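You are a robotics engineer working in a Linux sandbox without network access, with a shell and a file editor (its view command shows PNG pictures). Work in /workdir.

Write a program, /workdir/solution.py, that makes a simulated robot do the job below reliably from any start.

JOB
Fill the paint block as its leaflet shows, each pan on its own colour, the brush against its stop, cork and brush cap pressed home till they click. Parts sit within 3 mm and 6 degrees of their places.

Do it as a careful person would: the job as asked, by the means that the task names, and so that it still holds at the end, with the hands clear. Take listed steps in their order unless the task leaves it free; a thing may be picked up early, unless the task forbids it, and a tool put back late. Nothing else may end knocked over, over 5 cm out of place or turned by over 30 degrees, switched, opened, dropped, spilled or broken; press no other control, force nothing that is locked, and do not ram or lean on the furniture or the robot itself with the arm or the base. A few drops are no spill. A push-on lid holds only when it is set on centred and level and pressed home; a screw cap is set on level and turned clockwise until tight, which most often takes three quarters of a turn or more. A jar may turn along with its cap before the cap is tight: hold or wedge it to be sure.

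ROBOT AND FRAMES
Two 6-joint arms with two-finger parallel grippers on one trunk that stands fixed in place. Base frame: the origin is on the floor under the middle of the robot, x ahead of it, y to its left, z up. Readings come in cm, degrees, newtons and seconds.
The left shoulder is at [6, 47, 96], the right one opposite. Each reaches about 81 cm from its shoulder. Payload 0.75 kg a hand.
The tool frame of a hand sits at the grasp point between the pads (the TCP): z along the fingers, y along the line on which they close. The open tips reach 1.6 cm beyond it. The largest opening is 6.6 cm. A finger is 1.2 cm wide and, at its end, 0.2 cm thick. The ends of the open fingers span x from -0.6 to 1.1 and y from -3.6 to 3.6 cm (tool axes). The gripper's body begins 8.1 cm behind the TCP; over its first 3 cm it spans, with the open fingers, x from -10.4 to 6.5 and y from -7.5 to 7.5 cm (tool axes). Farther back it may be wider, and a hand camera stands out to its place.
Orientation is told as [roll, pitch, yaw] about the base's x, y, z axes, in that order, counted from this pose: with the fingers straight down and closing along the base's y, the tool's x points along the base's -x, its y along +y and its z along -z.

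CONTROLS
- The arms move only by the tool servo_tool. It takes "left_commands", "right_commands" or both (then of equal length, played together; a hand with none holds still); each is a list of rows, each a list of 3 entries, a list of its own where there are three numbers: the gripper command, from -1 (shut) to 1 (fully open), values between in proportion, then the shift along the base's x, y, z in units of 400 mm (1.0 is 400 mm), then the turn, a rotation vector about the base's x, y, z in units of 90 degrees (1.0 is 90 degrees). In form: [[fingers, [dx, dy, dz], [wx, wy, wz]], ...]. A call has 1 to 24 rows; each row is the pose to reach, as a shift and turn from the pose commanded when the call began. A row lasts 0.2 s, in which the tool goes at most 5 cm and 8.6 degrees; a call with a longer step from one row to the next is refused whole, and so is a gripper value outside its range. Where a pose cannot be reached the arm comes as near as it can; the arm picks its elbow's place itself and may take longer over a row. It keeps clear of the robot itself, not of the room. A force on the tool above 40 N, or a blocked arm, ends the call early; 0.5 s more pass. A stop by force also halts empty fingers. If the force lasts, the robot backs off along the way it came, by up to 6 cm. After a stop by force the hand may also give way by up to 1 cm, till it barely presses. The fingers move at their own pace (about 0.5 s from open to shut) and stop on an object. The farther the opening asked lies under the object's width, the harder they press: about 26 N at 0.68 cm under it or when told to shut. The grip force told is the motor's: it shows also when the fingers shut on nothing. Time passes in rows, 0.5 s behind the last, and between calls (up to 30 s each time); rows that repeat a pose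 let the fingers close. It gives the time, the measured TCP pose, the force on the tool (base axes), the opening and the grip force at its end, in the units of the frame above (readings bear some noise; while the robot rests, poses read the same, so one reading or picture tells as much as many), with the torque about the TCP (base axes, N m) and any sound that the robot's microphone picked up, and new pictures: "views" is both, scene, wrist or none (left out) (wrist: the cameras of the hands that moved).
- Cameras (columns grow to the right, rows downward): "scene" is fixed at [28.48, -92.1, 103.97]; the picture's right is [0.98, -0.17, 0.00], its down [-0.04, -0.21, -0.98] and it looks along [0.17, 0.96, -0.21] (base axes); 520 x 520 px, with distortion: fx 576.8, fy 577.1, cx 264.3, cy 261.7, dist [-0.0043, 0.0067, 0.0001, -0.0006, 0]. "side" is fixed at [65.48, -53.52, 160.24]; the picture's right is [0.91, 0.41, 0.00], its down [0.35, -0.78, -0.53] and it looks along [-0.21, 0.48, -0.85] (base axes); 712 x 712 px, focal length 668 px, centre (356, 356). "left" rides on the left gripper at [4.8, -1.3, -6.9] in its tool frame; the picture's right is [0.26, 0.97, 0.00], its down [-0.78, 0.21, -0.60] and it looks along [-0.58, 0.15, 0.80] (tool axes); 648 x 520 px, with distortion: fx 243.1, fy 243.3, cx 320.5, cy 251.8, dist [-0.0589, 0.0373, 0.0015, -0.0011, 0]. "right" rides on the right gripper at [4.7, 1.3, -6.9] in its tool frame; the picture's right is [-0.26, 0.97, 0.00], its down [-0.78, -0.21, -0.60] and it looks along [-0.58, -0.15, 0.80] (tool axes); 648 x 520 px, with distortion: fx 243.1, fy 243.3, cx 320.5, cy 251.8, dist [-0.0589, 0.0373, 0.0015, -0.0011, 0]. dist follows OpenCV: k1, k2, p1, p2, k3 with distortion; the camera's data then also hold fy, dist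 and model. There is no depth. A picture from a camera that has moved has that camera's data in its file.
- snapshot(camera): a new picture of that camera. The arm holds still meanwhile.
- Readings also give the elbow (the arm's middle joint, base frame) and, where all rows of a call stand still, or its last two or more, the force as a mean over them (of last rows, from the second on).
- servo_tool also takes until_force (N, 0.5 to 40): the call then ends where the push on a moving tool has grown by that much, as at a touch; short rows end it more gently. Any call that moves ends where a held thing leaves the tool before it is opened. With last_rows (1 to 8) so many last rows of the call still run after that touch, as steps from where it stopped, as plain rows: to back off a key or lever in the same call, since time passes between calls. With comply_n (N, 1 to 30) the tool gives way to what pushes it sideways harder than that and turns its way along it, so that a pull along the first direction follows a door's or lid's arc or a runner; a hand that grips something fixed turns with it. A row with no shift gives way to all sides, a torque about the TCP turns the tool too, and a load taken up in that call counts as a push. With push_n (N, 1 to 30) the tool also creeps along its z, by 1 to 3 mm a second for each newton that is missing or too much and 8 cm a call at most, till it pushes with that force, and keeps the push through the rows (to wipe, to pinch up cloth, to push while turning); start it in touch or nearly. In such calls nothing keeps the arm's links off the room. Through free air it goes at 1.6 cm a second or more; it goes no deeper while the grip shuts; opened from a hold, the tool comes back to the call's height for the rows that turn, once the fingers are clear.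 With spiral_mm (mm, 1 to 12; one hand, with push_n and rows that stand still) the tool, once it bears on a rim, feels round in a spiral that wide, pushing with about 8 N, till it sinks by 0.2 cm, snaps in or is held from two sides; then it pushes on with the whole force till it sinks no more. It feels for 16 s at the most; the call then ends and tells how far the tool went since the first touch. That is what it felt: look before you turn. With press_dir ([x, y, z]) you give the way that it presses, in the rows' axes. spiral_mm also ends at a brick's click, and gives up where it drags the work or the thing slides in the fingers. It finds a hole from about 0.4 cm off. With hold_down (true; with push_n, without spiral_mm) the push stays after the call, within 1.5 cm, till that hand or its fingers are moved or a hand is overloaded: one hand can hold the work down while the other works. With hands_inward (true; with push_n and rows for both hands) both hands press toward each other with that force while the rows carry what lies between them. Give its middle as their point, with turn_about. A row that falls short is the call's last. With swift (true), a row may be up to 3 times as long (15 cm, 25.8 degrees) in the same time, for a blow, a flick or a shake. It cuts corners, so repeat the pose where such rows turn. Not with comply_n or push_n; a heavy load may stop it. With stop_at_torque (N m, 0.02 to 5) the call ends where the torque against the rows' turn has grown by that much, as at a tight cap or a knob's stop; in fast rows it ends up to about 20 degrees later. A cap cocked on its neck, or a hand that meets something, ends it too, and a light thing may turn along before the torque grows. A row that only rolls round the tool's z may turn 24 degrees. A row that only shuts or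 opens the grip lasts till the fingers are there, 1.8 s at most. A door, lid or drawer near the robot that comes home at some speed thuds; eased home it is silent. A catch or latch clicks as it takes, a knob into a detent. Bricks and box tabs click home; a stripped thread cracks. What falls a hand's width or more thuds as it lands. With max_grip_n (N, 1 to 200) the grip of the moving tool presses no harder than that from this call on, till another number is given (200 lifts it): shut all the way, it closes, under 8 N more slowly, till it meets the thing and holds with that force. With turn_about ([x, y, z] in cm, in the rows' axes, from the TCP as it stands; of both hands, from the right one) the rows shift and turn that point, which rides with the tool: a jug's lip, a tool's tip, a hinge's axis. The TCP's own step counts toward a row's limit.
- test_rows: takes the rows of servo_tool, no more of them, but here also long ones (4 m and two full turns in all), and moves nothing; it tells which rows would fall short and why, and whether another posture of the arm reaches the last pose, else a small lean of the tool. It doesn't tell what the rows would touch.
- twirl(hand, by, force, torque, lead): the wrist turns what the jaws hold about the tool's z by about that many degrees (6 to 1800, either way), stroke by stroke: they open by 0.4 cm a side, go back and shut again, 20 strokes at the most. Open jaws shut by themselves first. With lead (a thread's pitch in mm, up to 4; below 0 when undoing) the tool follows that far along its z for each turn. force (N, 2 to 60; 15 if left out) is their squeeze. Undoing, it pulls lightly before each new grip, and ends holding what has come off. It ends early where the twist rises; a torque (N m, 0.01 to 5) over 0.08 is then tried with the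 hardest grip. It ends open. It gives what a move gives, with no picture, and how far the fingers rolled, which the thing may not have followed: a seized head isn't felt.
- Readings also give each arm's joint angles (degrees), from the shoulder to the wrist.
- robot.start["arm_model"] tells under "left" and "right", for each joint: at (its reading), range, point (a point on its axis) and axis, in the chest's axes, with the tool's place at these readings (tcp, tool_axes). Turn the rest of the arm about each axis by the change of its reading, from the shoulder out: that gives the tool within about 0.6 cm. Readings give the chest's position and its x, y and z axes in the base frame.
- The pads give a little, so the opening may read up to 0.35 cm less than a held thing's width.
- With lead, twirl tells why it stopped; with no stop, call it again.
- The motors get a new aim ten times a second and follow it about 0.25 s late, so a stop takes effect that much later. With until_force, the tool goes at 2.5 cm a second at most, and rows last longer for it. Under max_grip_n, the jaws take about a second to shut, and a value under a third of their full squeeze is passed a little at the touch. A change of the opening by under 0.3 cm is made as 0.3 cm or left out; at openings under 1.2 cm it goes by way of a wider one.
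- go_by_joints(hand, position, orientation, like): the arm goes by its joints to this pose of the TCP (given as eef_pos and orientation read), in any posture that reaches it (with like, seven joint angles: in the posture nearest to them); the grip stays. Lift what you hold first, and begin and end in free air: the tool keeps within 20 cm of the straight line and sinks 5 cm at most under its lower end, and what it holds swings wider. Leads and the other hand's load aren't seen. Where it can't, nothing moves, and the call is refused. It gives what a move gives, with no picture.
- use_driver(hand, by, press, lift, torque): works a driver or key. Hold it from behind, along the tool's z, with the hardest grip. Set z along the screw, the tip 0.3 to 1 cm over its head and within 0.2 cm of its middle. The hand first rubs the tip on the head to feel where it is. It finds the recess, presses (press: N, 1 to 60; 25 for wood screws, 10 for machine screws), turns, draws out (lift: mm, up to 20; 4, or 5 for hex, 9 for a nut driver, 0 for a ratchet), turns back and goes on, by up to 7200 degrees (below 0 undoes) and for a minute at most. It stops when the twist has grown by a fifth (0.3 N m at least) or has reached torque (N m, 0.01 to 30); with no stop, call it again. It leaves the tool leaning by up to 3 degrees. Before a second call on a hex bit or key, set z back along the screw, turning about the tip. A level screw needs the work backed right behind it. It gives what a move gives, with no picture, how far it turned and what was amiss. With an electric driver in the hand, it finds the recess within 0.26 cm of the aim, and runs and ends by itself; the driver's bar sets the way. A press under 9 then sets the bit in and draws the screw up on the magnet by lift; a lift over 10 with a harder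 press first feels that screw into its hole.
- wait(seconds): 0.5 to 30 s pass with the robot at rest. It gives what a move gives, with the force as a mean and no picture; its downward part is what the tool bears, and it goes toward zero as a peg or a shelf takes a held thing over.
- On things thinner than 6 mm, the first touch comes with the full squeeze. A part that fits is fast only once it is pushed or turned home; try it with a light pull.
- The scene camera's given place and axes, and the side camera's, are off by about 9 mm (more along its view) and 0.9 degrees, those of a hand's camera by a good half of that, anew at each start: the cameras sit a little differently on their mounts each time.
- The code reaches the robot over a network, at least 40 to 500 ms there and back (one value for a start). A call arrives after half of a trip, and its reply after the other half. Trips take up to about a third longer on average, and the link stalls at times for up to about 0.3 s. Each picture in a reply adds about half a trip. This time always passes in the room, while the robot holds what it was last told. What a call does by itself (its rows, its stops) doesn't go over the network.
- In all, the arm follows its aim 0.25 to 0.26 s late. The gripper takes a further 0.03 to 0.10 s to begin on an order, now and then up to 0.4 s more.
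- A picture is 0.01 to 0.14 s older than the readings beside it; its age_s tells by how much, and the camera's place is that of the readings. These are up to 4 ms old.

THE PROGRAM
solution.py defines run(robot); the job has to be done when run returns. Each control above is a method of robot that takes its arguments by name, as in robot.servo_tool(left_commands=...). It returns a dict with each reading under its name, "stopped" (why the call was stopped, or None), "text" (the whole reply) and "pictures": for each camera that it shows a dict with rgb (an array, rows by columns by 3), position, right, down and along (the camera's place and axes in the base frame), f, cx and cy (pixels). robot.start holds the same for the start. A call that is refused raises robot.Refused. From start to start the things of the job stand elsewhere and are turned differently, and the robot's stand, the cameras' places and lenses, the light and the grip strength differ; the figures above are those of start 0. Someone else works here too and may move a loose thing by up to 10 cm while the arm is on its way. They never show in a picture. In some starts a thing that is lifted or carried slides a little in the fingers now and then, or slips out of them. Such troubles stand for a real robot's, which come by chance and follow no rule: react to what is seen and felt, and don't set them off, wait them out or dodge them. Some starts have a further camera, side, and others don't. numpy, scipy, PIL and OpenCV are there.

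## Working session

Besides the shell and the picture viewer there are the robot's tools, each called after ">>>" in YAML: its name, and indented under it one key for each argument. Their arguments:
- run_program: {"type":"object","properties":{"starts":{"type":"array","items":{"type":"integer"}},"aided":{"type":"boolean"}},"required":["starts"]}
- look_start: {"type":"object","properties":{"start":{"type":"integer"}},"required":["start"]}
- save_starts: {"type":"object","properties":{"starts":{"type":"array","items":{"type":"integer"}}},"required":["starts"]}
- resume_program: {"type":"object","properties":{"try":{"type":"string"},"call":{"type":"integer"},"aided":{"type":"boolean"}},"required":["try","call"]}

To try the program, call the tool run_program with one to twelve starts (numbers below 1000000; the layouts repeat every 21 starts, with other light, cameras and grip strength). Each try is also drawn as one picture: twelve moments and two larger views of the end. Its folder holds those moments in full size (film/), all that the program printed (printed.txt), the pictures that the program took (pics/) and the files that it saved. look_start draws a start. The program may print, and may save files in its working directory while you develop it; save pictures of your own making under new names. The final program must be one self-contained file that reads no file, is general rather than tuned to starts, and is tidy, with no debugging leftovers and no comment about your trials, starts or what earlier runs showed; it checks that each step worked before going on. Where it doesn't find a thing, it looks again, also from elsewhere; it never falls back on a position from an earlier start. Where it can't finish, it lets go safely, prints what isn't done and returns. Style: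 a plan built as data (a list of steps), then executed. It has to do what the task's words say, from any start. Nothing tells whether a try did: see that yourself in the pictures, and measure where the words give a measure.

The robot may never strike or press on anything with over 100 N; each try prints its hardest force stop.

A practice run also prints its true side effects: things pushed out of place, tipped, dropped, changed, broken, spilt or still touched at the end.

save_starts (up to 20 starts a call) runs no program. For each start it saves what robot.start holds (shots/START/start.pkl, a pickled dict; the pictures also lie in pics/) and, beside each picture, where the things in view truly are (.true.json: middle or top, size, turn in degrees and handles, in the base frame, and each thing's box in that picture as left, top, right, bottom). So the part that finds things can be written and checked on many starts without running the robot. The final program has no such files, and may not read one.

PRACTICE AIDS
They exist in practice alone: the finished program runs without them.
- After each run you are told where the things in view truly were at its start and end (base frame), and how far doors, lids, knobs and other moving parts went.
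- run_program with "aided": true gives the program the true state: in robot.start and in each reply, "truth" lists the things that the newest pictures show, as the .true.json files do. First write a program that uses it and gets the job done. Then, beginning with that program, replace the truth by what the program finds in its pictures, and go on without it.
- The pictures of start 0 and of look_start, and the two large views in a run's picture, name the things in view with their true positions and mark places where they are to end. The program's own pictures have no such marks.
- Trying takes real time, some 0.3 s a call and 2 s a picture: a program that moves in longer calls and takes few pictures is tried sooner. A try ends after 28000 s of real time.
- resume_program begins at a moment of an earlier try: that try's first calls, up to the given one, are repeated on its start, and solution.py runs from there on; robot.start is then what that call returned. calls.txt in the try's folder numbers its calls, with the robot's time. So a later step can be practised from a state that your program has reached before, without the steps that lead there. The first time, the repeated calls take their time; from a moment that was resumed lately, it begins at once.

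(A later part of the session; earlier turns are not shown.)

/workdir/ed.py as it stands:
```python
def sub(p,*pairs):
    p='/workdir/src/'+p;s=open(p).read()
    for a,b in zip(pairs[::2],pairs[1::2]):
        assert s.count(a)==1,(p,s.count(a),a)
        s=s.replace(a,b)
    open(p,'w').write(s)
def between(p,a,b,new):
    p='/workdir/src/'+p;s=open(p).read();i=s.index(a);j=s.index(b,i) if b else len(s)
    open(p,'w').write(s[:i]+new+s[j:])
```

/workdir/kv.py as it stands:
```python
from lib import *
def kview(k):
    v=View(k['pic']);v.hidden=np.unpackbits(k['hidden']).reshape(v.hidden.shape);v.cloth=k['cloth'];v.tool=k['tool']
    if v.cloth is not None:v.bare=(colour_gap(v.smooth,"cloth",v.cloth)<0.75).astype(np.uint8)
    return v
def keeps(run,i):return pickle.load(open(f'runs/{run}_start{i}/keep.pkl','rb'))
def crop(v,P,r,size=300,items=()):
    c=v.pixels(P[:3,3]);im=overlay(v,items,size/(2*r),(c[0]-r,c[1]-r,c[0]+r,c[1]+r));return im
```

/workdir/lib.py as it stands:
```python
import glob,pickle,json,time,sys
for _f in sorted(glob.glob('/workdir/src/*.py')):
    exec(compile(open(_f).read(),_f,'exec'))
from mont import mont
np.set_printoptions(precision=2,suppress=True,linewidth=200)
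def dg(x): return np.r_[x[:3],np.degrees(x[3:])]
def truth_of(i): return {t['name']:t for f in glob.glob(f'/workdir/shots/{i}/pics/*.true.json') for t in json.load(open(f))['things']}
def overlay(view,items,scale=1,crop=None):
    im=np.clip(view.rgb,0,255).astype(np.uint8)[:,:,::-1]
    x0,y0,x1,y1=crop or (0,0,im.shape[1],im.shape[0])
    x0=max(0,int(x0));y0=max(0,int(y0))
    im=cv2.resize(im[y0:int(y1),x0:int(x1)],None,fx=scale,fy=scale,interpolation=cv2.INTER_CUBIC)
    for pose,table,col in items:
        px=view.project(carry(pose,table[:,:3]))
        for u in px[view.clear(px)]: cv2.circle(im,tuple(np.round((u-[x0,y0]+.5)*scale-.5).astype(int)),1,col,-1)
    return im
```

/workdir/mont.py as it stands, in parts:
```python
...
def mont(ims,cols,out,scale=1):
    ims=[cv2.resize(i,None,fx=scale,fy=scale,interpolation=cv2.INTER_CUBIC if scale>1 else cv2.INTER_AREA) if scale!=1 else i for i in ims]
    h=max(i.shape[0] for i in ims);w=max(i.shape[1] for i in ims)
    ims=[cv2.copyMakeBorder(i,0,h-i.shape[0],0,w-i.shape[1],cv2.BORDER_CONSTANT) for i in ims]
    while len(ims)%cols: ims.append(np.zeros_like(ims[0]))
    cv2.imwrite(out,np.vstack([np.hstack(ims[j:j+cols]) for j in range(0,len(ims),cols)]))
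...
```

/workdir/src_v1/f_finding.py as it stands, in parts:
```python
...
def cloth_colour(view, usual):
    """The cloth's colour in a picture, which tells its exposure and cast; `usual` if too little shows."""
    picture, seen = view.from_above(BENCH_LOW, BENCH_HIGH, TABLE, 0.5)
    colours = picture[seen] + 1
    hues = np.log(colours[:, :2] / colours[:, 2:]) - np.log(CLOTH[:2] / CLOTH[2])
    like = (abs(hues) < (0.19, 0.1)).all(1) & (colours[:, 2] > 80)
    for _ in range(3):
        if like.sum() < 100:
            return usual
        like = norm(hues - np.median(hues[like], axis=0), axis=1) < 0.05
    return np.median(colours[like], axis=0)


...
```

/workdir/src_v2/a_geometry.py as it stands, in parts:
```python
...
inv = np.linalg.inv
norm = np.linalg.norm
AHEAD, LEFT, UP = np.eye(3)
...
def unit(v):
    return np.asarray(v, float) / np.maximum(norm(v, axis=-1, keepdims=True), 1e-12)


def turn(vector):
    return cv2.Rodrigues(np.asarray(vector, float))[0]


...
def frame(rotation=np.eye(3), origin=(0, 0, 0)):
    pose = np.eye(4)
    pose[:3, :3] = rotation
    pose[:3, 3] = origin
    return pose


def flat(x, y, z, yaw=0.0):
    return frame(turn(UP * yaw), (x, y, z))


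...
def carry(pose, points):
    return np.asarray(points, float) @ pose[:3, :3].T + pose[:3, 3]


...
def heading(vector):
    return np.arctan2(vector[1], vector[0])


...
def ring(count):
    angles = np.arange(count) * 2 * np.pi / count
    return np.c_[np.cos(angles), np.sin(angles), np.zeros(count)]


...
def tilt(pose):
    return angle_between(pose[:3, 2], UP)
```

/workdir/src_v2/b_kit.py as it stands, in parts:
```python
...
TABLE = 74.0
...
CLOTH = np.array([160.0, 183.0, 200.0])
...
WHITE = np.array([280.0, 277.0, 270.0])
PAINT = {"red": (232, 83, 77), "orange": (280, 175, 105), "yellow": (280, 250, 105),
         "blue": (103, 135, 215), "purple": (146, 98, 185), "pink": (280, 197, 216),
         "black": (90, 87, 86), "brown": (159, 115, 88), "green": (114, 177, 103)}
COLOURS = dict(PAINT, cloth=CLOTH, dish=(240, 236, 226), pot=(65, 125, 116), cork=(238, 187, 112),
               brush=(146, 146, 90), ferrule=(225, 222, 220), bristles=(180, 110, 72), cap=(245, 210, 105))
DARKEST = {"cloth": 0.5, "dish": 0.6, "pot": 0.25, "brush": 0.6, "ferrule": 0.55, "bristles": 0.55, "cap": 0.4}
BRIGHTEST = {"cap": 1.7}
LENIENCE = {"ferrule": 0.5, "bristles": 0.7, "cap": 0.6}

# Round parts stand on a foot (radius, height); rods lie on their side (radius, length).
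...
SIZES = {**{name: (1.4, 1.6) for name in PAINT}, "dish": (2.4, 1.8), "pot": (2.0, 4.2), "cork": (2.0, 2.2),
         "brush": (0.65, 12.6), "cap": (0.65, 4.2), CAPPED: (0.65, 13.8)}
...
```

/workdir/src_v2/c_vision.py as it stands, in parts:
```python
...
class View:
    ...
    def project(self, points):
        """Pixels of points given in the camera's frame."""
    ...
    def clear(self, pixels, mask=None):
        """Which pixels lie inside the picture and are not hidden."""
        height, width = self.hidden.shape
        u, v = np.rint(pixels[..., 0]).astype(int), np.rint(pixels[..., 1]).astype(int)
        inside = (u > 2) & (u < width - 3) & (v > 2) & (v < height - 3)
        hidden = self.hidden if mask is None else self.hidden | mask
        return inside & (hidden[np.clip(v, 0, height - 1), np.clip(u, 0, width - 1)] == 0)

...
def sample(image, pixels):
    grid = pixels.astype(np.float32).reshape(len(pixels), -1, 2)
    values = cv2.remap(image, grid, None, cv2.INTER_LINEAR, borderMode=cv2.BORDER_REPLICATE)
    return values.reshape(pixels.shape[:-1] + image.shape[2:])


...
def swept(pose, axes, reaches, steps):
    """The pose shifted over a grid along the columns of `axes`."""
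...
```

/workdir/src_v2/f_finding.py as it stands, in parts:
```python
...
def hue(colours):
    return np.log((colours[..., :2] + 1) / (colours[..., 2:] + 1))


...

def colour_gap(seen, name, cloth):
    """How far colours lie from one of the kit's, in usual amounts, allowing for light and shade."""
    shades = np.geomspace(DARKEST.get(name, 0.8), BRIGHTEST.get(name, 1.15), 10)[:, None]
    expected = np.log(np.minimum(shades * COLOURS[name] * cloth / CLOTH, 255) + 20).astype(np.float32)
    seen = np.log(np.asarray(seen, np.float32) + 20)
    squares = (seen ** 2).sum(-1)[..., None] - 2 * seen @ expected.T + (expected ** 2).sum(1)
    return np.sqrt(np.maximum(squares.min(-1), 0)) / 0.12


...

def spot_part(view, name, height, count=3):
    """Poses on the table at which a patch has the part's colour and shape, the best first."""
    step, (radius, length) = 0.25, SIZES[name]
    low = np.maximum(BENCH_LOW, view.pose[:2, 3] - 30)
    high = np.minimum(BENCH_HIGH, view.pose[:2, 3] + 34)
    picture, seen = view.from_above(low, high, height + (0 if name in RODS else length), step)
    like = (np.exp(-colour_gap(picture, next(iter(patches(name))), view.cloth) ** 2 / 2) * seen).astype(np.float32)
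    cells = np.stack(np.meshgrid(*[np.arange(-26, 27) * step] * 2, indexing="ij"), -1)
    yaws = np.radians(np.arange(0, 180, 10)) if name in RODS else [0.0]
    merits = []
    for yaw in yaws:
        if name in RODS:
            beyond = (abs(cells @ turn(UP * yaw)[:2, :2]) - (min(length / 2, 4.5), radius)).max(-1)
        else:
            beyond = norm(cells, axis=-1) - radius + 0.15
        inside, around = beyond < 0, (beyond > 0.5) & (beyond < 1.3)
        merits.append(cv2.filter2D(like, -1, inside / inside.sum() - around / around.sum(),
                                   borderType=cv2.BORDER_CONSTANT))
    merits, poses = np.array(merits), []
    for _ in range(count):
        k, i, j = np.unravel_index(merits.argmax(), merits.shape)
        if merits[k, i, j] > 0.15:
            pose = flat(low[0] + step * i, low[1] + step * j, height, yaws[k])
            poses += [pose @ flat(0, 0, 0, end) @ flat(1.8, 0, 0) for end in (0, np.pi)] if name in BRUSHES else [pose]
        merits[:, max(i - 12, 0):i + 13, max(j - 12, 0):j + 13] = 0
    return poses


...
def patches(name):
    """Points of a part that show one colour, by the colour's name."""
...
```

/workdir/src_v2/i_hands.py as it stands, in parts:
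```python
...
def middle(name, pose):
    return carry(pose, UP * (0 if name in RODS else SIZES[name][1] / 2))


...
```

View /workdir/a.png

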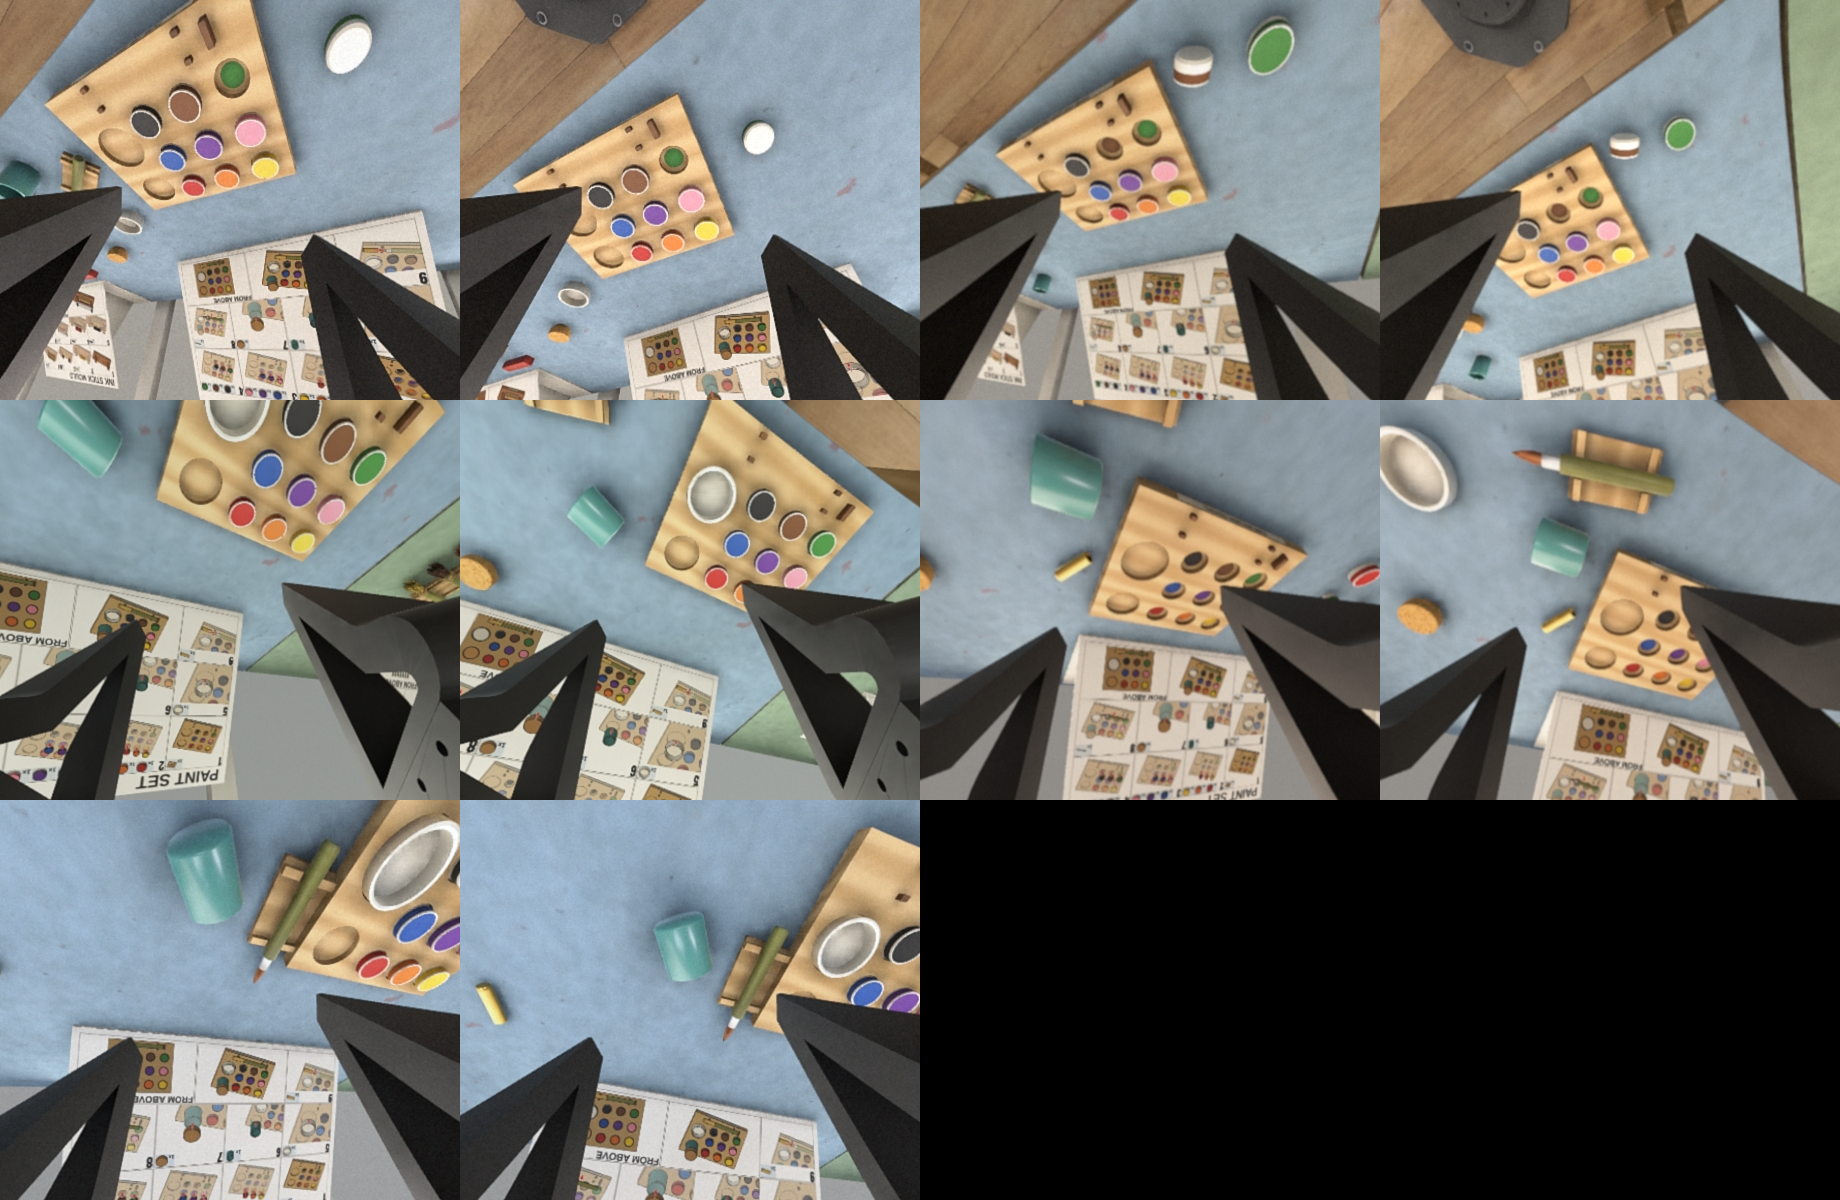

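```bash
cd /workdir && cat > w3_src.py <<'E'
def resting(name, point, yaw, tipped):
    """The pose of a round part that rests on a floor with its middle over a point of it, its top tipped toward `yaw`."""
    radius, height = SIZES[name]
    rise = radius * abs(np.sin(tipped)) + height / 2 * abs(np.cos(tipped))
    return flat(*(point + rise * UP), yaw) @ frame(turn(LEFT * tipped)) @ frame(origin=-UP * height / 2)


def skin(name):
    """Points all over a round part, their normals, and which of them are white."""
    radius, height = SIZES[name]
    half = [(0.3, 0, -90), (0.7, 0, -90), (1, 0, -60), (1, 0, -30), (1, 0.18, 0), (1, 0.37, 0)]
    plug = 0.82 if name == "cork" else 1.0
    profile = [(plug * r, z, slope) for r, z, slope in half] + [(r, 1 - z, -slope) for r, z, slope in half]
    r, z, slope = np.repeat(profile, 18, axis=0).T[..., None]
    out, slope = np.tile(ring(18), (len(profile), 1)), np.radians(slope)
    white = (name in PAINT) & ((z < 0.5) | (r + z == 2))[:, 0]
    return r * radius * out + z * height * UP, np.cos(slope) * out + np.sin(slope) * UP, white


def likeness(view, name):
    """A function that tells for poses of a round part how well its colours show within its outline and not around it."""
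    points, normals, white = skin(name)
    like = np.dstack([np.exp(-colour_gap(view.smooth, colour, view.cloth, 0.55) ** 2 / 4) * (1 - view.bare)
                      for colour in (name, "dish" if name in PAINT else name)]).astype(np.float32)

    def merits(poses):
        poses = inv(view.pose) @ poses
        where, ways = [each @ poses[:, :3, :3].transpose(0, 2, 1) for each in (points, normals)]
        where += poses[:, None, :3, 3]
        frontal = -(ways * unit(where)).sum(-1)
        within, around = [sample(like, pixels) * view.clear(pixels)[..., None]
                          for pixels in (view.project(where - 0.12 * ways), view.project(where + 0.4 * ways))]
        return (np.average(np.where(white, within[..., 1], within[..., 0]), 1, frontal > 0.1)
                - np.average(around.max(-1), 1, np.maximum(0.25 - abs(frontal), 1e-6)))
    return merits


def fit_toppled(views, name, point):
    """The merit and the pose of a round part that rests in any way near this point of a floor."""
    judges = [likeness(view, name) for view in views]
    ways = [(0, 0), (0, np.pi)] + [(yaw, np.pi / 2) for yaw in np.radians(range(0, 360, 20))]
    poses = [resting(name, point, *way) for way in ways]
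    for reach, turns in ((1.5, 10), (0.5, 4), (0.2, 0)):
        poses = np.vstack([swept(pose, np.eye(3)[:, :2], [reach] * 2, [reach / 3] * 2) for pose in poses])
        merits = np.mean([judge(poses) for judge in judges], axis=0)
        best = poses[merits.argmax()]
        centre = frame(origin=middle(name, best))
        poses = [centre @ flat(0, 0, 0, np.radians(k * turns)) @ inv(centre) @ best for k in (-1, 0, 1)]
    return merits.max(), best
E
python - <<'E'
from ed import *
sub('f_finding.py','''def colour_gap(seen, name, cloth):
    """How far colours lie from one of the kit's, in usual amounts, allowing for light and shade."""
    shades = np.geomspace(DARKEST.get(name, 0.8), BRIGHTEST''','''def colour_gap(seen, name, cloth, shadow=1.0):
    """How far colours lie from one of the kit's, in usual amounts, allowing for light and shade."""
    shades = np.geomspace(shadow * DARKEST.get(name, 0.8), BRIGHTEST''')
E
cat > w3.py <<'E'
from kv import *
exec(open('w3_src.py').read())
cases=[('023',65,152,'green'),('023',69,152,'brown'),('023',52,215,'pot'),('025',87,38,'pot'),('022',58,186,'pot')]
ims=[]
for run,i,n,name in cases:
    V=[kview(k) for k in keeps(run,i) if k['tag']=='search' and k['n']==n][:2]
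    t=time.time();res=[];pts=[]
    for v in V:
        for nm in ({name,'dish'} if name in PAINT else [name]):
            for p in spot_part(v,nm,TABLE,5):
                if all(norm(p[:3,3]-q)>1.5 for q in pts):
                    pts.append(p[:3,3]);res.append(fit_toppled(V,name,p[:3,3]))
    res.sort(key=lambda r:-r[0])
    print(run,i,name,round(time.time()-t,1),len(res))
    for m,P in res[:4]:print('   ',round(m,2),middle(name,P),round(np.degrees(tilt(P))),round(np.degrees(heading(P[:3,2]))))
    P=res[0][1];pts,nn,w=skin(name)
    for v in V:
        c=v.pixels(middle(name,P));r=70
        pose=inv(v.pose)@P;f=-(nn@pose[:3,:3].T*unit(carry(pose,pts))).sum(1)>-0.2
        ims.append(overlay(v,[(pose,pts[f&w],(0,0,255)),(pose,pts[f&~w],(255,0,255))],2.5,(c[0]-r,c[1]-r,c[0]+r,c[1]+r)))
mont(ims,4,'a.png')
E
python w3.py
```

```text
023 65 green 2.3 8
    0.47 [69.9   4.54 75.4 ] 90 -84
    0.46 [69.92  4.13 75.4 ] 90 -50
    0.45 [69.9  21.03 75.4 ] 90 -64
    0.35 [ 68.7  -12.81  75.4 ] 90 -80
023 69 brown 3.9 15
    0.9 [40.1  14.76 75.4 ] 90 -30
    0.32 [43.25  4.13 75.4 ] 90 -176
    0.3 [55.85 30.11 75.4 ] 90 0
    0.29 [48.15  8.08 74.8 ] 180 0
023 52 pot 0.3 1
    0.34 [ 51.43 -19.26  76.  ] 90 150
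025 87 pot 0.3 1
    0.21 [ 46.92 -19.    76.1 ] 180 0
022 58 pot 0.3 1
    0.38 [ 48.68 -20.09  76.  ] 90 -150
```

View /workdir/a.png

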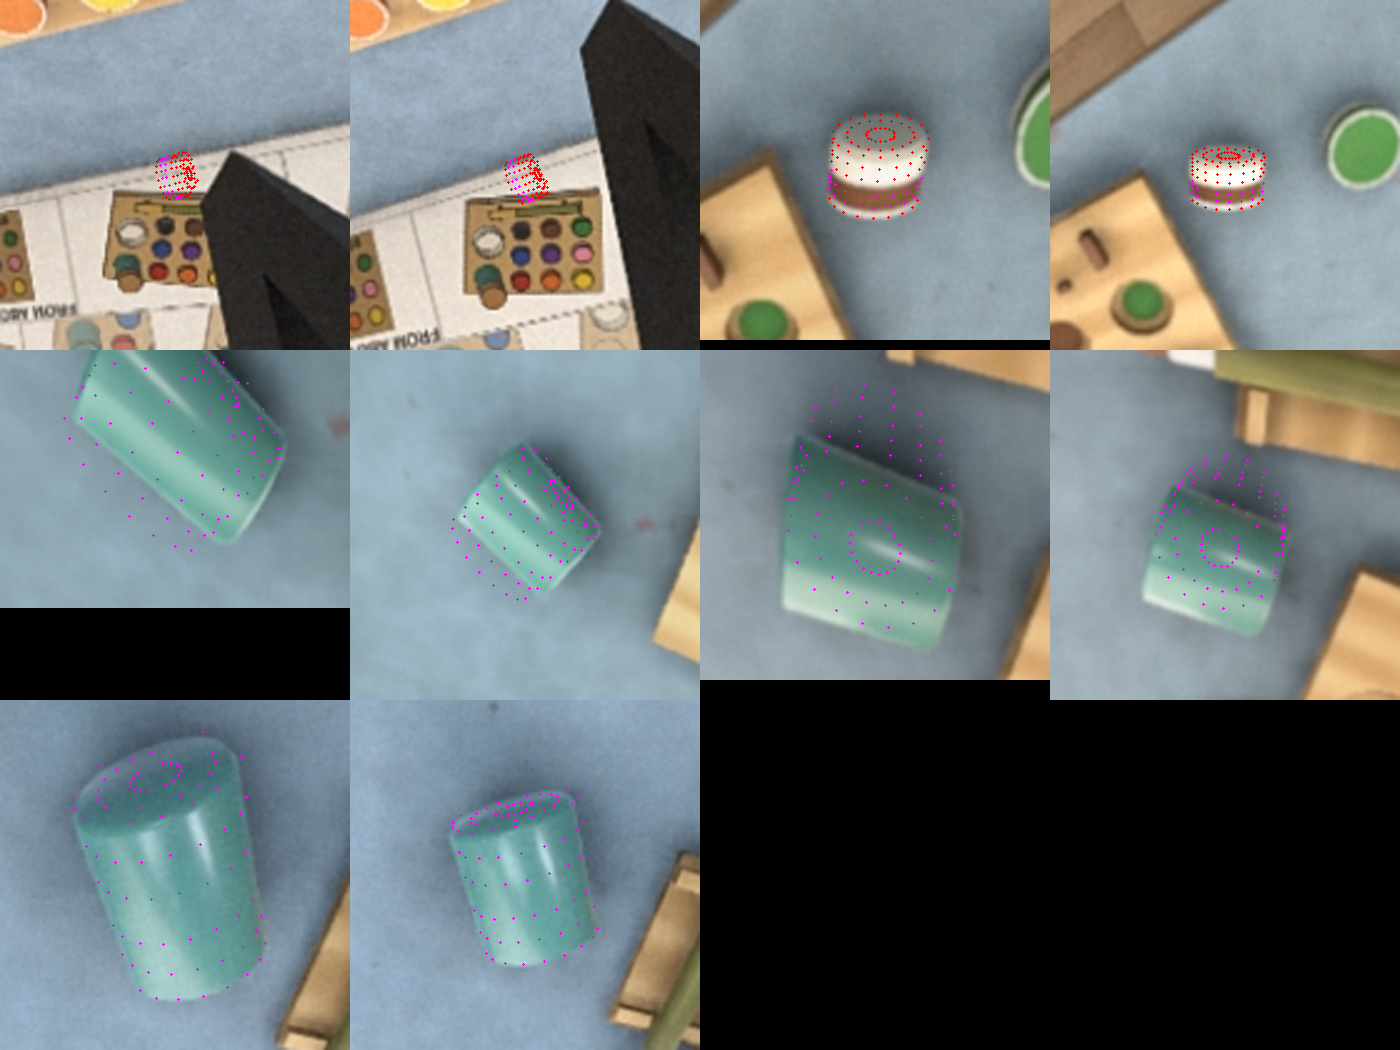

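```bash
cd /workdir && python - <<'E'
from ed import *
sub('b_kit.py','''COLOURS = dict(PAINT, cloth=CLOTH, dish=(240, 236, 226), pot=(65, 125, 116), cork=(238, 187, 112),
               brush=(146, 146, 90), ferrule=(225, 222, 220), bristles=(180, 110, 72), cap=(245, 210, 105))
DARKEST = {"cloth": 0.5, "dish": 0.6, "pot": 0.25, "brush": 0.6, "ferrule": 0.55, "bristles": 0.55, "cap": 0.4}
BRIGHTEST = {"cap": 1.7}''','''COLOURS = dict(PAINT, cloth=CLOTH, dish=(240, 236, 226), pot=(65, 125, 116), cork=(238, 187, 112),
               brush=(146, 146, 90), ferrule=(225, 222, 220), bristles=(180, 110, 72), cap=(245, 210, 105),
               white=WHITE, glaze=(112, 175, 163))
DARKEST = {"cloth": 0.5, "dish": 0.6, "pot": 0.25, "brush": 0.6, "ferrule": 0.55, "bristles": 0.55, "cap": 0.4,
           "white": 0.6, "glaze": 0.5}
BRIGHTEST = {"cap": 1.7, "glaze": 1.35}''')
sub('f_finding.py','''def spot_part(view, name, height, count=3):
    """Poses on the table at which a patch has the part's colour and shape, the best first."""''','''def spot_part(view, name, height, colour=None):
    """Poses on the table at which a patch has the part's shape and its main colour or this one, the best first."""''',
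'''    like = (np.exp(-colour_gap(picture, next(iter(patches(name))), view.cloth) ** 2 / 2) * seen).astype(np.float32)
''','''    gaps = colour_gap(picture, colour or next(iter(patches(name))), view.cloth)
    like = (np.exp(-gaps ** 2 / 2) * seen).astype(np.float32)
''','for _ in range(count):\n        k, i, j','for _ in range(3):\n        k, i, j')
s=open('w3_src.py').read()
s=s.replace('''for colour in (name, "dish" if name in PAINT else name)]''','''for colour in outer_colours(name)]''')
s=s.replace('''def likeness(''','''def outer_colours(name):
    return (name, "white") if name in PAINT else ("glaze" if name == "pot" else name,)


def likeness(''').replace('within[..., 1], within[..., 0]','within[..., -1], within[..., 0]').replace('''[sample(like, pixels) * view''','''[np.atleast_3d(sample(like, pixels)) * view''')
open('w3_src.py','w').write(s)
s=open('w3.py').read()
s=s.replace("for nm in ({name,'dish'} if name in PAINT else [name]):","for nm in outer_colours(name):").replace("spot_part(v,nm,TABLE,5)","spot_part(v,name,TABLE,nm)")
open('w3.py','w').write(s)
E
python w3.py
```

```text
023 65 green 1.6 6
    0.89 [46.17 16.04 74.8 ] 180 0
    0.46 [69.98  4.19 75.4 ] 90 -54
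    0.41 [69.85  5.54 75.4 ] 90 54
    0.35 [ 69.03 -13.06  75.4 ] 90 -80
023 69 brown 2.0 8
    0.91 [40.1  14.76 75.4 ] 90 -30
    0.34 [43.18  4.19 75.4 ] 90 -176
    0.31 [48.15  8.02 74.8 ] 180 -4
    0.3 [53.82 29.84 75.4 ] 90 10
023 52 pot 0.2 1
    0.67 [ 51.17 -19.11  76.  ] 90 64
025 87 pot 0.5 3
    0.54 [ 47.82 -18.95  76.  ] 90 124
    0.05 [ 71.08 -14.36  76.  ] 90 -60
    0.01 [ 73.05 -43.1   76.  ] 90 -130
022 58 pot 0.7 4
    0.77 [ 48.85 -20.09  76.  ] 90 34
    0.14 [ 76.43 -10.07  76.1 ] 180 0
    0.03 [45.55  6.71 76.  ] 90 20
    0.0 [ 75.63 -44.16  76.  ] 90 66
```

View /workdir/a.png

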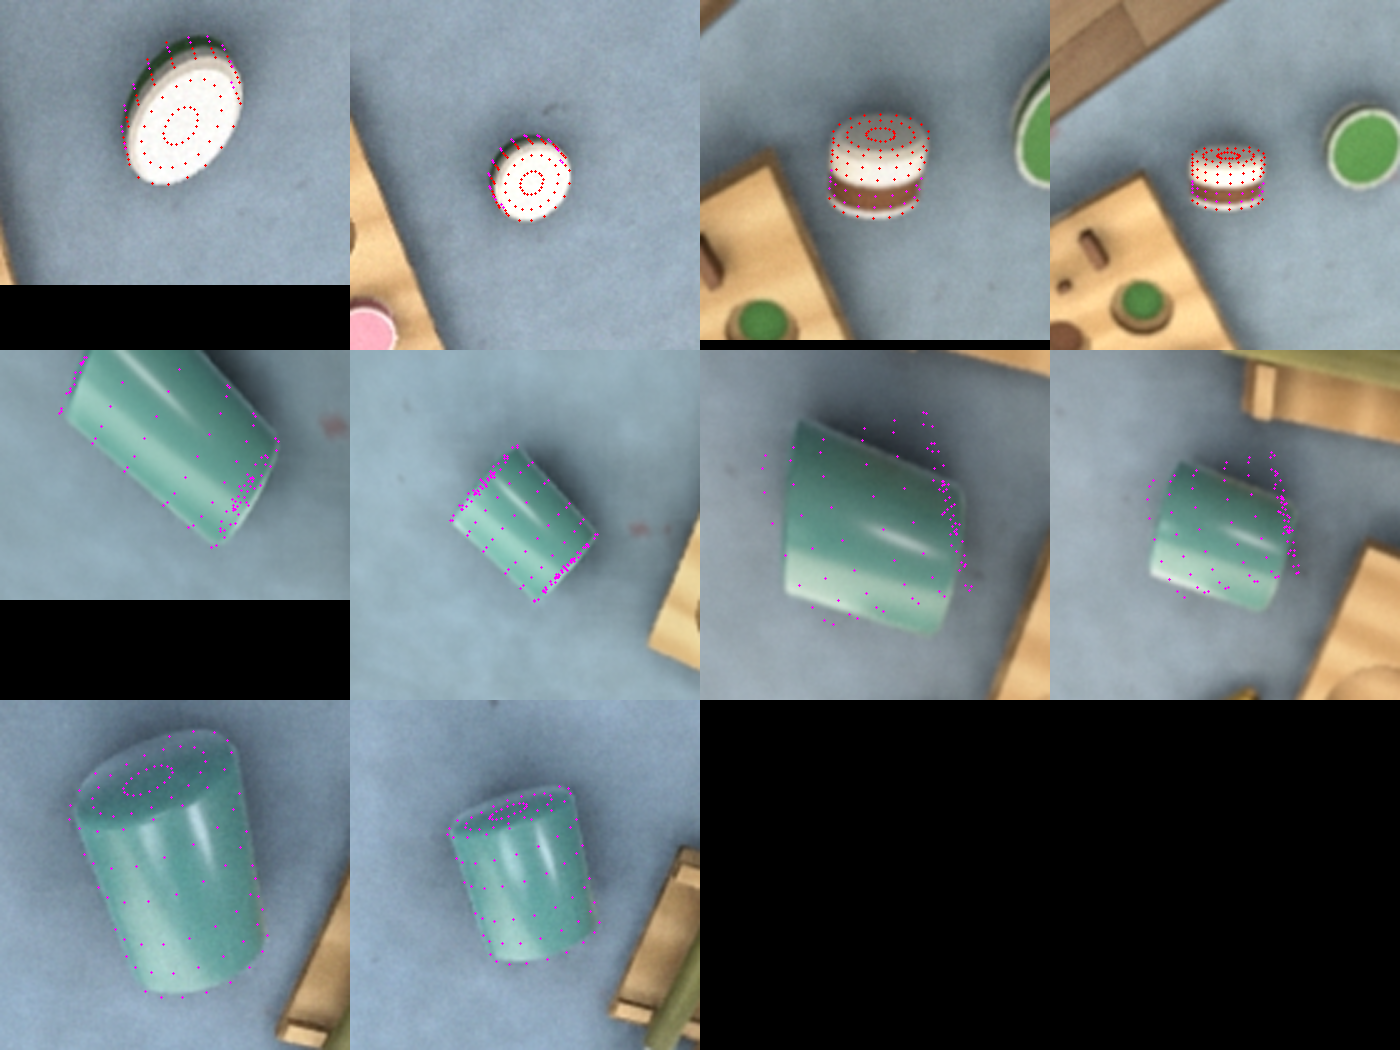

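```bash
cd /workdir && python - <<'E'
s=open('w3_src.py').read()
a=s.index('    like = np.dstack');b=s.index('    def merits')
s=s[:a]+'''    gaps = np.dstack([colour_gap(view.smooth, colour, view.cloth, 0.55) for colour in outer_colours(name)])
    like = np.exp(-gaps ** 2 / 8) * (gaps < colour_gap(view.smooth, "cloth", view.cloth, 0.55)[..., None])

'''+s[b:]
s=s.replace("np.maximum(0.25 - abs(frontal), 1e-6)","np.maximum(0.25 - abs(frontal), 1e-6) * (1.01 - normals[:, 2] ** 2)")
open('w3_src.py','w').write(s)
E
python w3.py
```

```text
023 65 green 2.1 6
    0.78 [46.13 15.98 75.4 ] 90 -40
    0.56 [69.92  3.63 75.4 ] 90 64
    0.51 [69.98  6.07 75.4 ] 90 64
    0.35 [ 68.93 -13.36  75.4 ] 90 -80
023 69 brown 2.6 8
    0.94 [40.1  14.69 75.4 ] 90 -30
    0.4 [55.55 30.11 75.4 ] 90 0
    0.23 [43.08  4.13 75.4 ] 90 134
    0.23 [51.82 -7.41 75.4 ] 90 30
023 52 pot 0.3 1
    0.67 [ 51.67 -19.18  76.  ] 90 160
025 87 pot 0.8 3
    0.6 [ 48.38 -18.42  76.  ] 90 54
    0.0 [ 70.05 -44.06  76.1 ] 0 0
    0.0 [ 70.05 -18.56  76.1 ] 0 0
022 58 pot 1.0 4
    0.77 [ 49.05 -20.03  76.  ] 90 30
    0.12 [ 76.  -10.3  76.1] 180 4
    0.07 [45.48  6.65 76.  ] 90 16
    0.0 [ 71.8  -47.29  76.1 ] 0 0
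```

View /workdir/a.png

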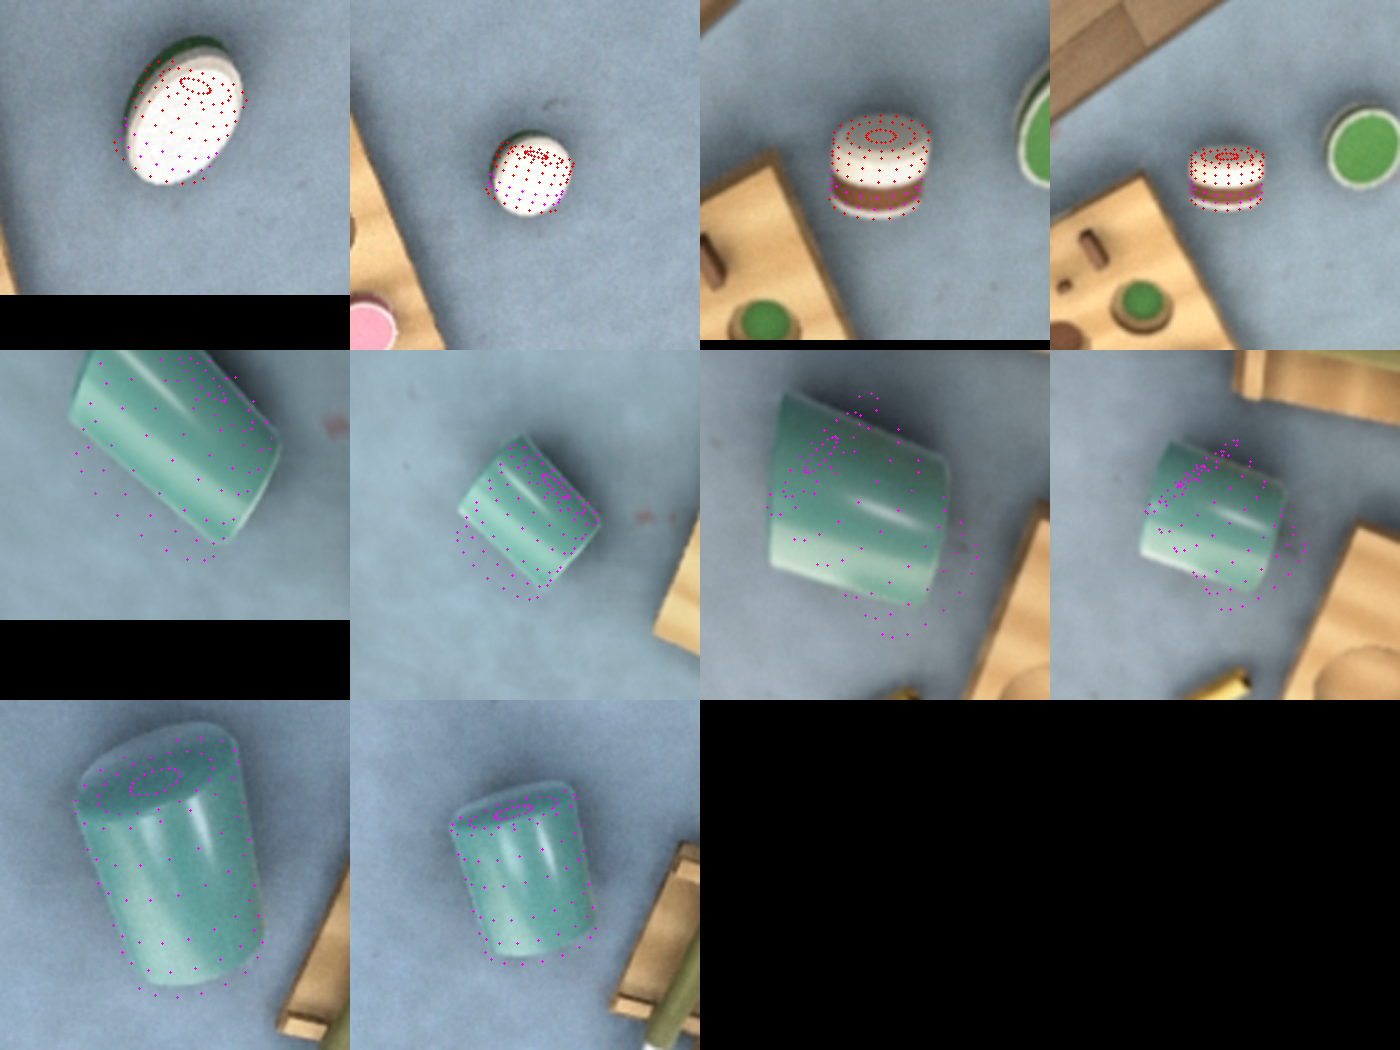

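```bash
cd /workdir && cat > w4.py <<'E'
from kv import *
exec(open('w3_src.py').read())
cases=[('023',65,152,'green',(46.1,16.1,75)),('023',69,152,'brown',(40.1,14.7,75.4)),('023',52,215,'pot',(51.2,-19.1,76)),('025',87,38,'pot',(48.3,-18.9,76)),('022',58,186,'pot',(48.9,-20.1,76))]
ims=[]
for run,i,n,name,p in cases:
    v=[kview(k) for k in keeps(run,i) if k['tag']=='search' and k['n']==n][1]
    c=v.pixels(np.array(p)).astype(int);r=50;s=v.smooth[max(c[1]-r,0):c[1]+r,c[0]-r:c[0]+r]
    g=np.dstack([colour_gap(s,col,v.cloth,.55) for col in outer_colours(name)]).min(-1);gc=colour_gap(s,'cloth',v.cloth,.55)
    t=hue(s)-hue(v.cloth);gr=t[...,1]-t[...,0]/2
    for im in (s[...,::-1],np.exp(-g**2/4)*255,np.exp(-gc**2/4)*255,np.clip(gc-g+.5,0,1)*255,np.clip(gr/.2,0,1)*255):
        im=np.clip(im,0,255).astype(np.uint8)
        if im.ndim==2:im=np.dstack([im]*3)
        ims.append(cv2.resize(im,(220,220),interpolation=0))
mont(ims,5,'a.png')
E
python w4.py
```

```text
(no output)
```

View /workdir/a.png

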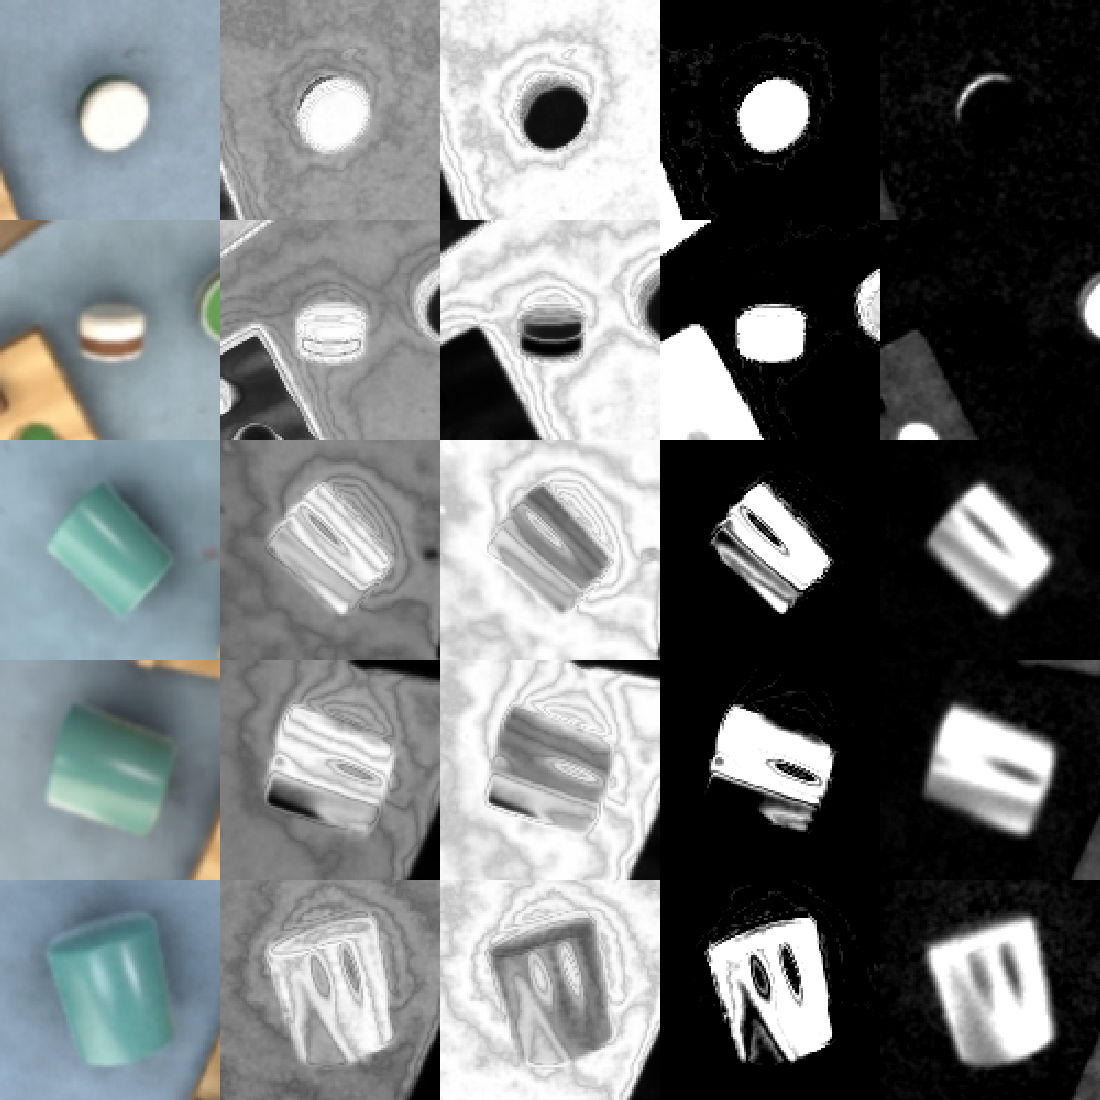

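```bash
cd /workdir && python - <<'E'
from ed import *
sub('b_kit.py','''               white=WHITE, glaze=(112, 175, 163))''','''               white=WHITE)''','''"white": 0.6, "glaze": 0.5}''','''"white": 0.6}''','{"cap": 1.7, "glaze": 1.35}','{"cap": 1.7}')
s=open('w3_src.py').read()
a=s.index('    gaps = np.dstack');b=s.index('    def merits')
s=s[:a]+'''    if name == "pot":                                   # its glaze shines, so only its tint tells
        like = np.clip((hue(view.smooth) - hue(view.cloth)) @ (-0.6, 1.0) / 0.06 - 0.7, 0, 1)
    else:
        like = np.dstack([np.exp(-colour_gap(view.smooth, colour, view.cloth, 0.55) ** 2 / 4) * (1 - view.bare)
                          for colour in outer_colours(name)])

'''+s[b:]
s=s.replace('''    return (name, "white") if name in PAINT else ("glaze" if name == "pot" else name,)''','''    return [name] + ["white"] * (name in PAINT)''')
s=s.replace("within[..., 0]), 1, frontal > 0.1)","within[..., 0]), 1, np.maximum(frontal, 0))")
s=s.replace(" * (1.01 - normals[:, 2] ** 2)","")
open('w3_src.py','w').write(s)
E
python w3.py
```

```text
023 65 green 1.5 6
    0.93 [46.17 16.11 74.8 ] 180 -14
    0.5 [69.92  4.13 75.4 ] 90 -50
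    0.4 [ 69.1  -13.06  75.4 ] 90 -80
    0.36 [70.05  5.87 75.4 ] 90 54
023 69 brown 2.3 8
    0.92 [40.1  14.76 75.4 ] 90 -30
    0.34 [43.08  3.96 75.4 ] 90 126
    0.32 [53.82 29.91 75.4 ] 90 6
    0.3 [48.15  8.02 74.8 ] 180 -6
023 52 pot 0.2 1
    0.74 [ 51.7  -19.16  76.  ] 90 130
025 87 pot 0.2 1
    0.73 [ 47.25 -19.    76.1 ] 180 -4
022 58 pot 0.2 1
    0.77 [ 48.42 -20.43  76.1 ] 180 6
```

View /workdir/a.png

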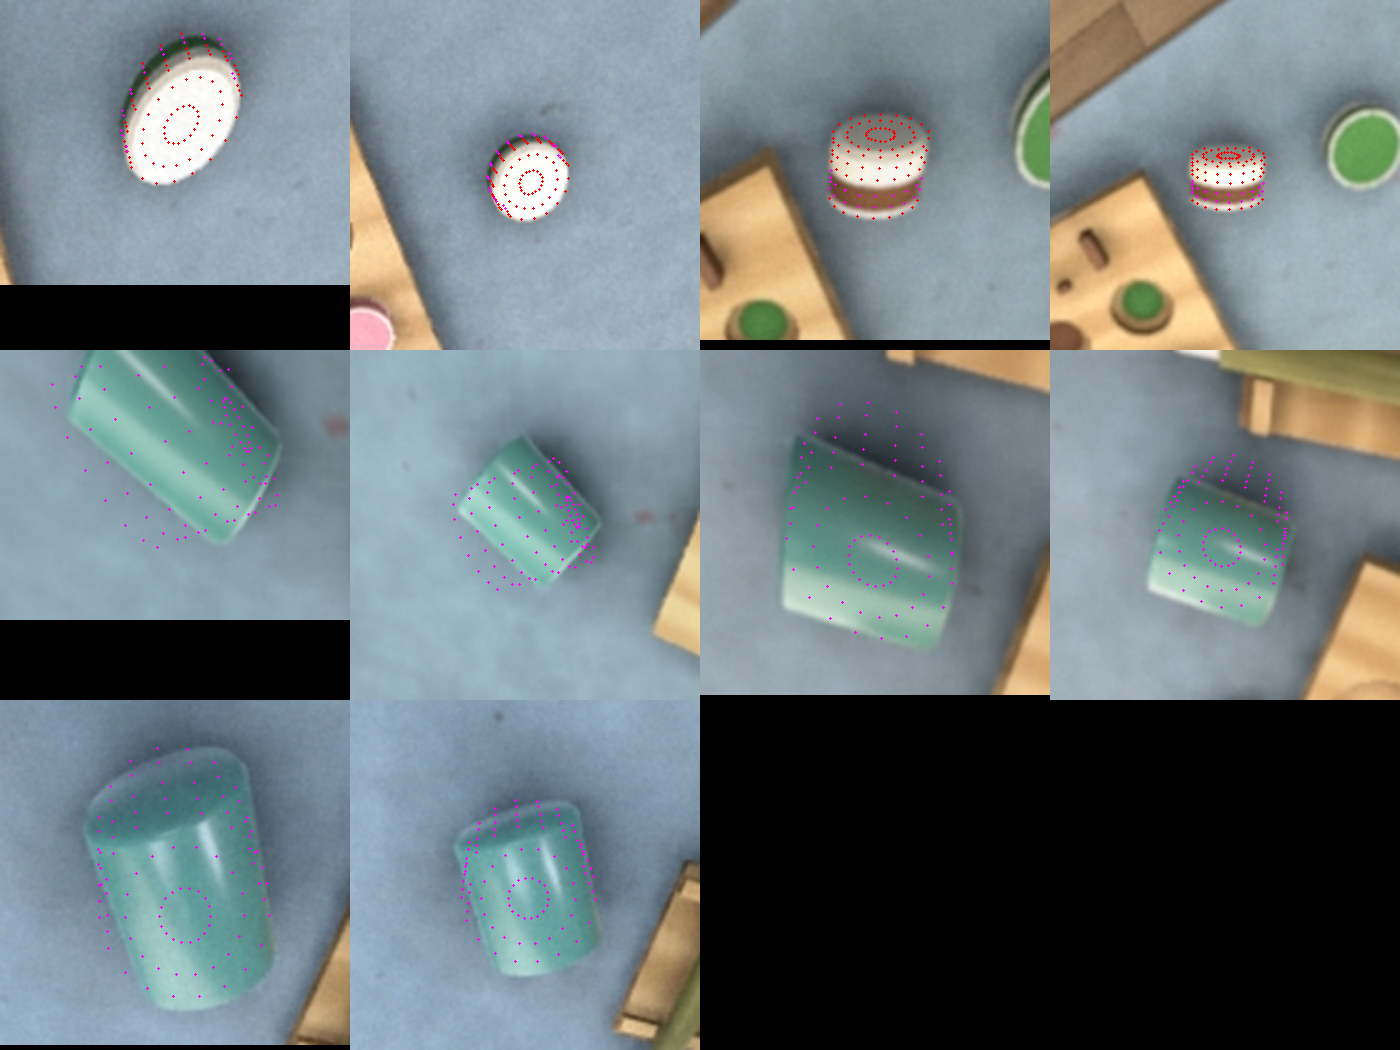

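```bash
cd /workdir && python - <<'E'
s=open('w3_src.py').read()
a=s.index('    def merits');b=s.index('def fit_toppled')
s=s[:a]+'''    def merits(poses):
        def at(pixels):
            return np.atleast_3d(sample(like, pixels)) * view.clear(pixels)[..., None]

        poses, rays = inv(view.pose) @ poses, ring(32)[:, :2]
        where, ways = [each @ poses[:, :3, :3].transpose(0, 2, 1) for each in (points, normals)]
        pixels = view.project(where + poses[:, None, :3, 3])
        centre = pixels.mean(1, keepdims=True)
        reach = (((pixels - centre) @ rays.T).max(1)[:, None] / np.maximum(rays @ rays.T, 1e-3)).min(-1, keepdims=True)
        within, around = [at(centre + share * reach * rays).max(-1).mean(1) for share in (0.87, 1.15)]
        frontal = np.maximum(-(ways * unit(where + poses[:, None, :3, 3])).sum(-1), 0)
        shown = at(pixels)
        return (np.average(np.where(white, shown[..., -1], shown[..., 0]), 1, frontal ** 2) + within) / 2 - around
    return merits


def fit_toppled(views, name, point):
    """The merit and the pose of a round part that rests in any way near this point of a floor."""
    judges = [likeness(view, name) for view in views]
    ways = [(0, 0), (0, np.pi)] + [(yaw, np.pi / 2) for yaw in np.radians(range(0, 360, 10))]
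    poses = np.array([resting(name, point, *way) for way in ways])
    for step in (0.9, 0.5, 0.3, 0.15, 0.1):
        tried = np.array([swept(pose, np.eye(3)[:, :2], [step] * 2, [step] * 2) for pose in poses])
        merits = np.mean([judge(tried.reshape(-1, 4, 4)) for judge in judges], axis=0).reshape(len(poses), -1)
        poses = tried[range(len(poses)), merits.argmax(1)]
    return merits.max(), poses[merits.max(1).argmax()]
'''
s=s.replace("(1, 0, -60), (1, 0, -30), (1, 0.18, 0)","(1, 0, -10), (1, 0.18, 0)")
open('w3_src.py','w').write(s)
E
python w3.py
```

```text
023 65 green 2.3 6
    0.93 [46.35 16.06 74.8 ] 180 0
    0.37 [70.05  4.41 75.4 ] 90 -20
    0.31 [70.15  5.89 75.4 ] 90 -10
    0.28 [43.2   8.26 74.8 ] 0 0
023 69 brown 2.7 8
    0.84 [40.1  14.69 75.4 ] 90 -30
    0.4 [43.    4.09 74.8 ] 0 0
    0.27 [48.25  7.97 74.8 ] 180 0
    0.22 [51.9  -7.46 75.4 ] 90 130
023 52 pot 0.2 1
    0.87 [ 51.1  -19.06  76.  ] 90 70
025 87 pot 0.2 1
    0.73 [ 47.7 -19.1  76. ] 90 80
022 58 pot 0.3 1
    0.89 [ 48.7  -20.14  76.  ] 90 -150
```

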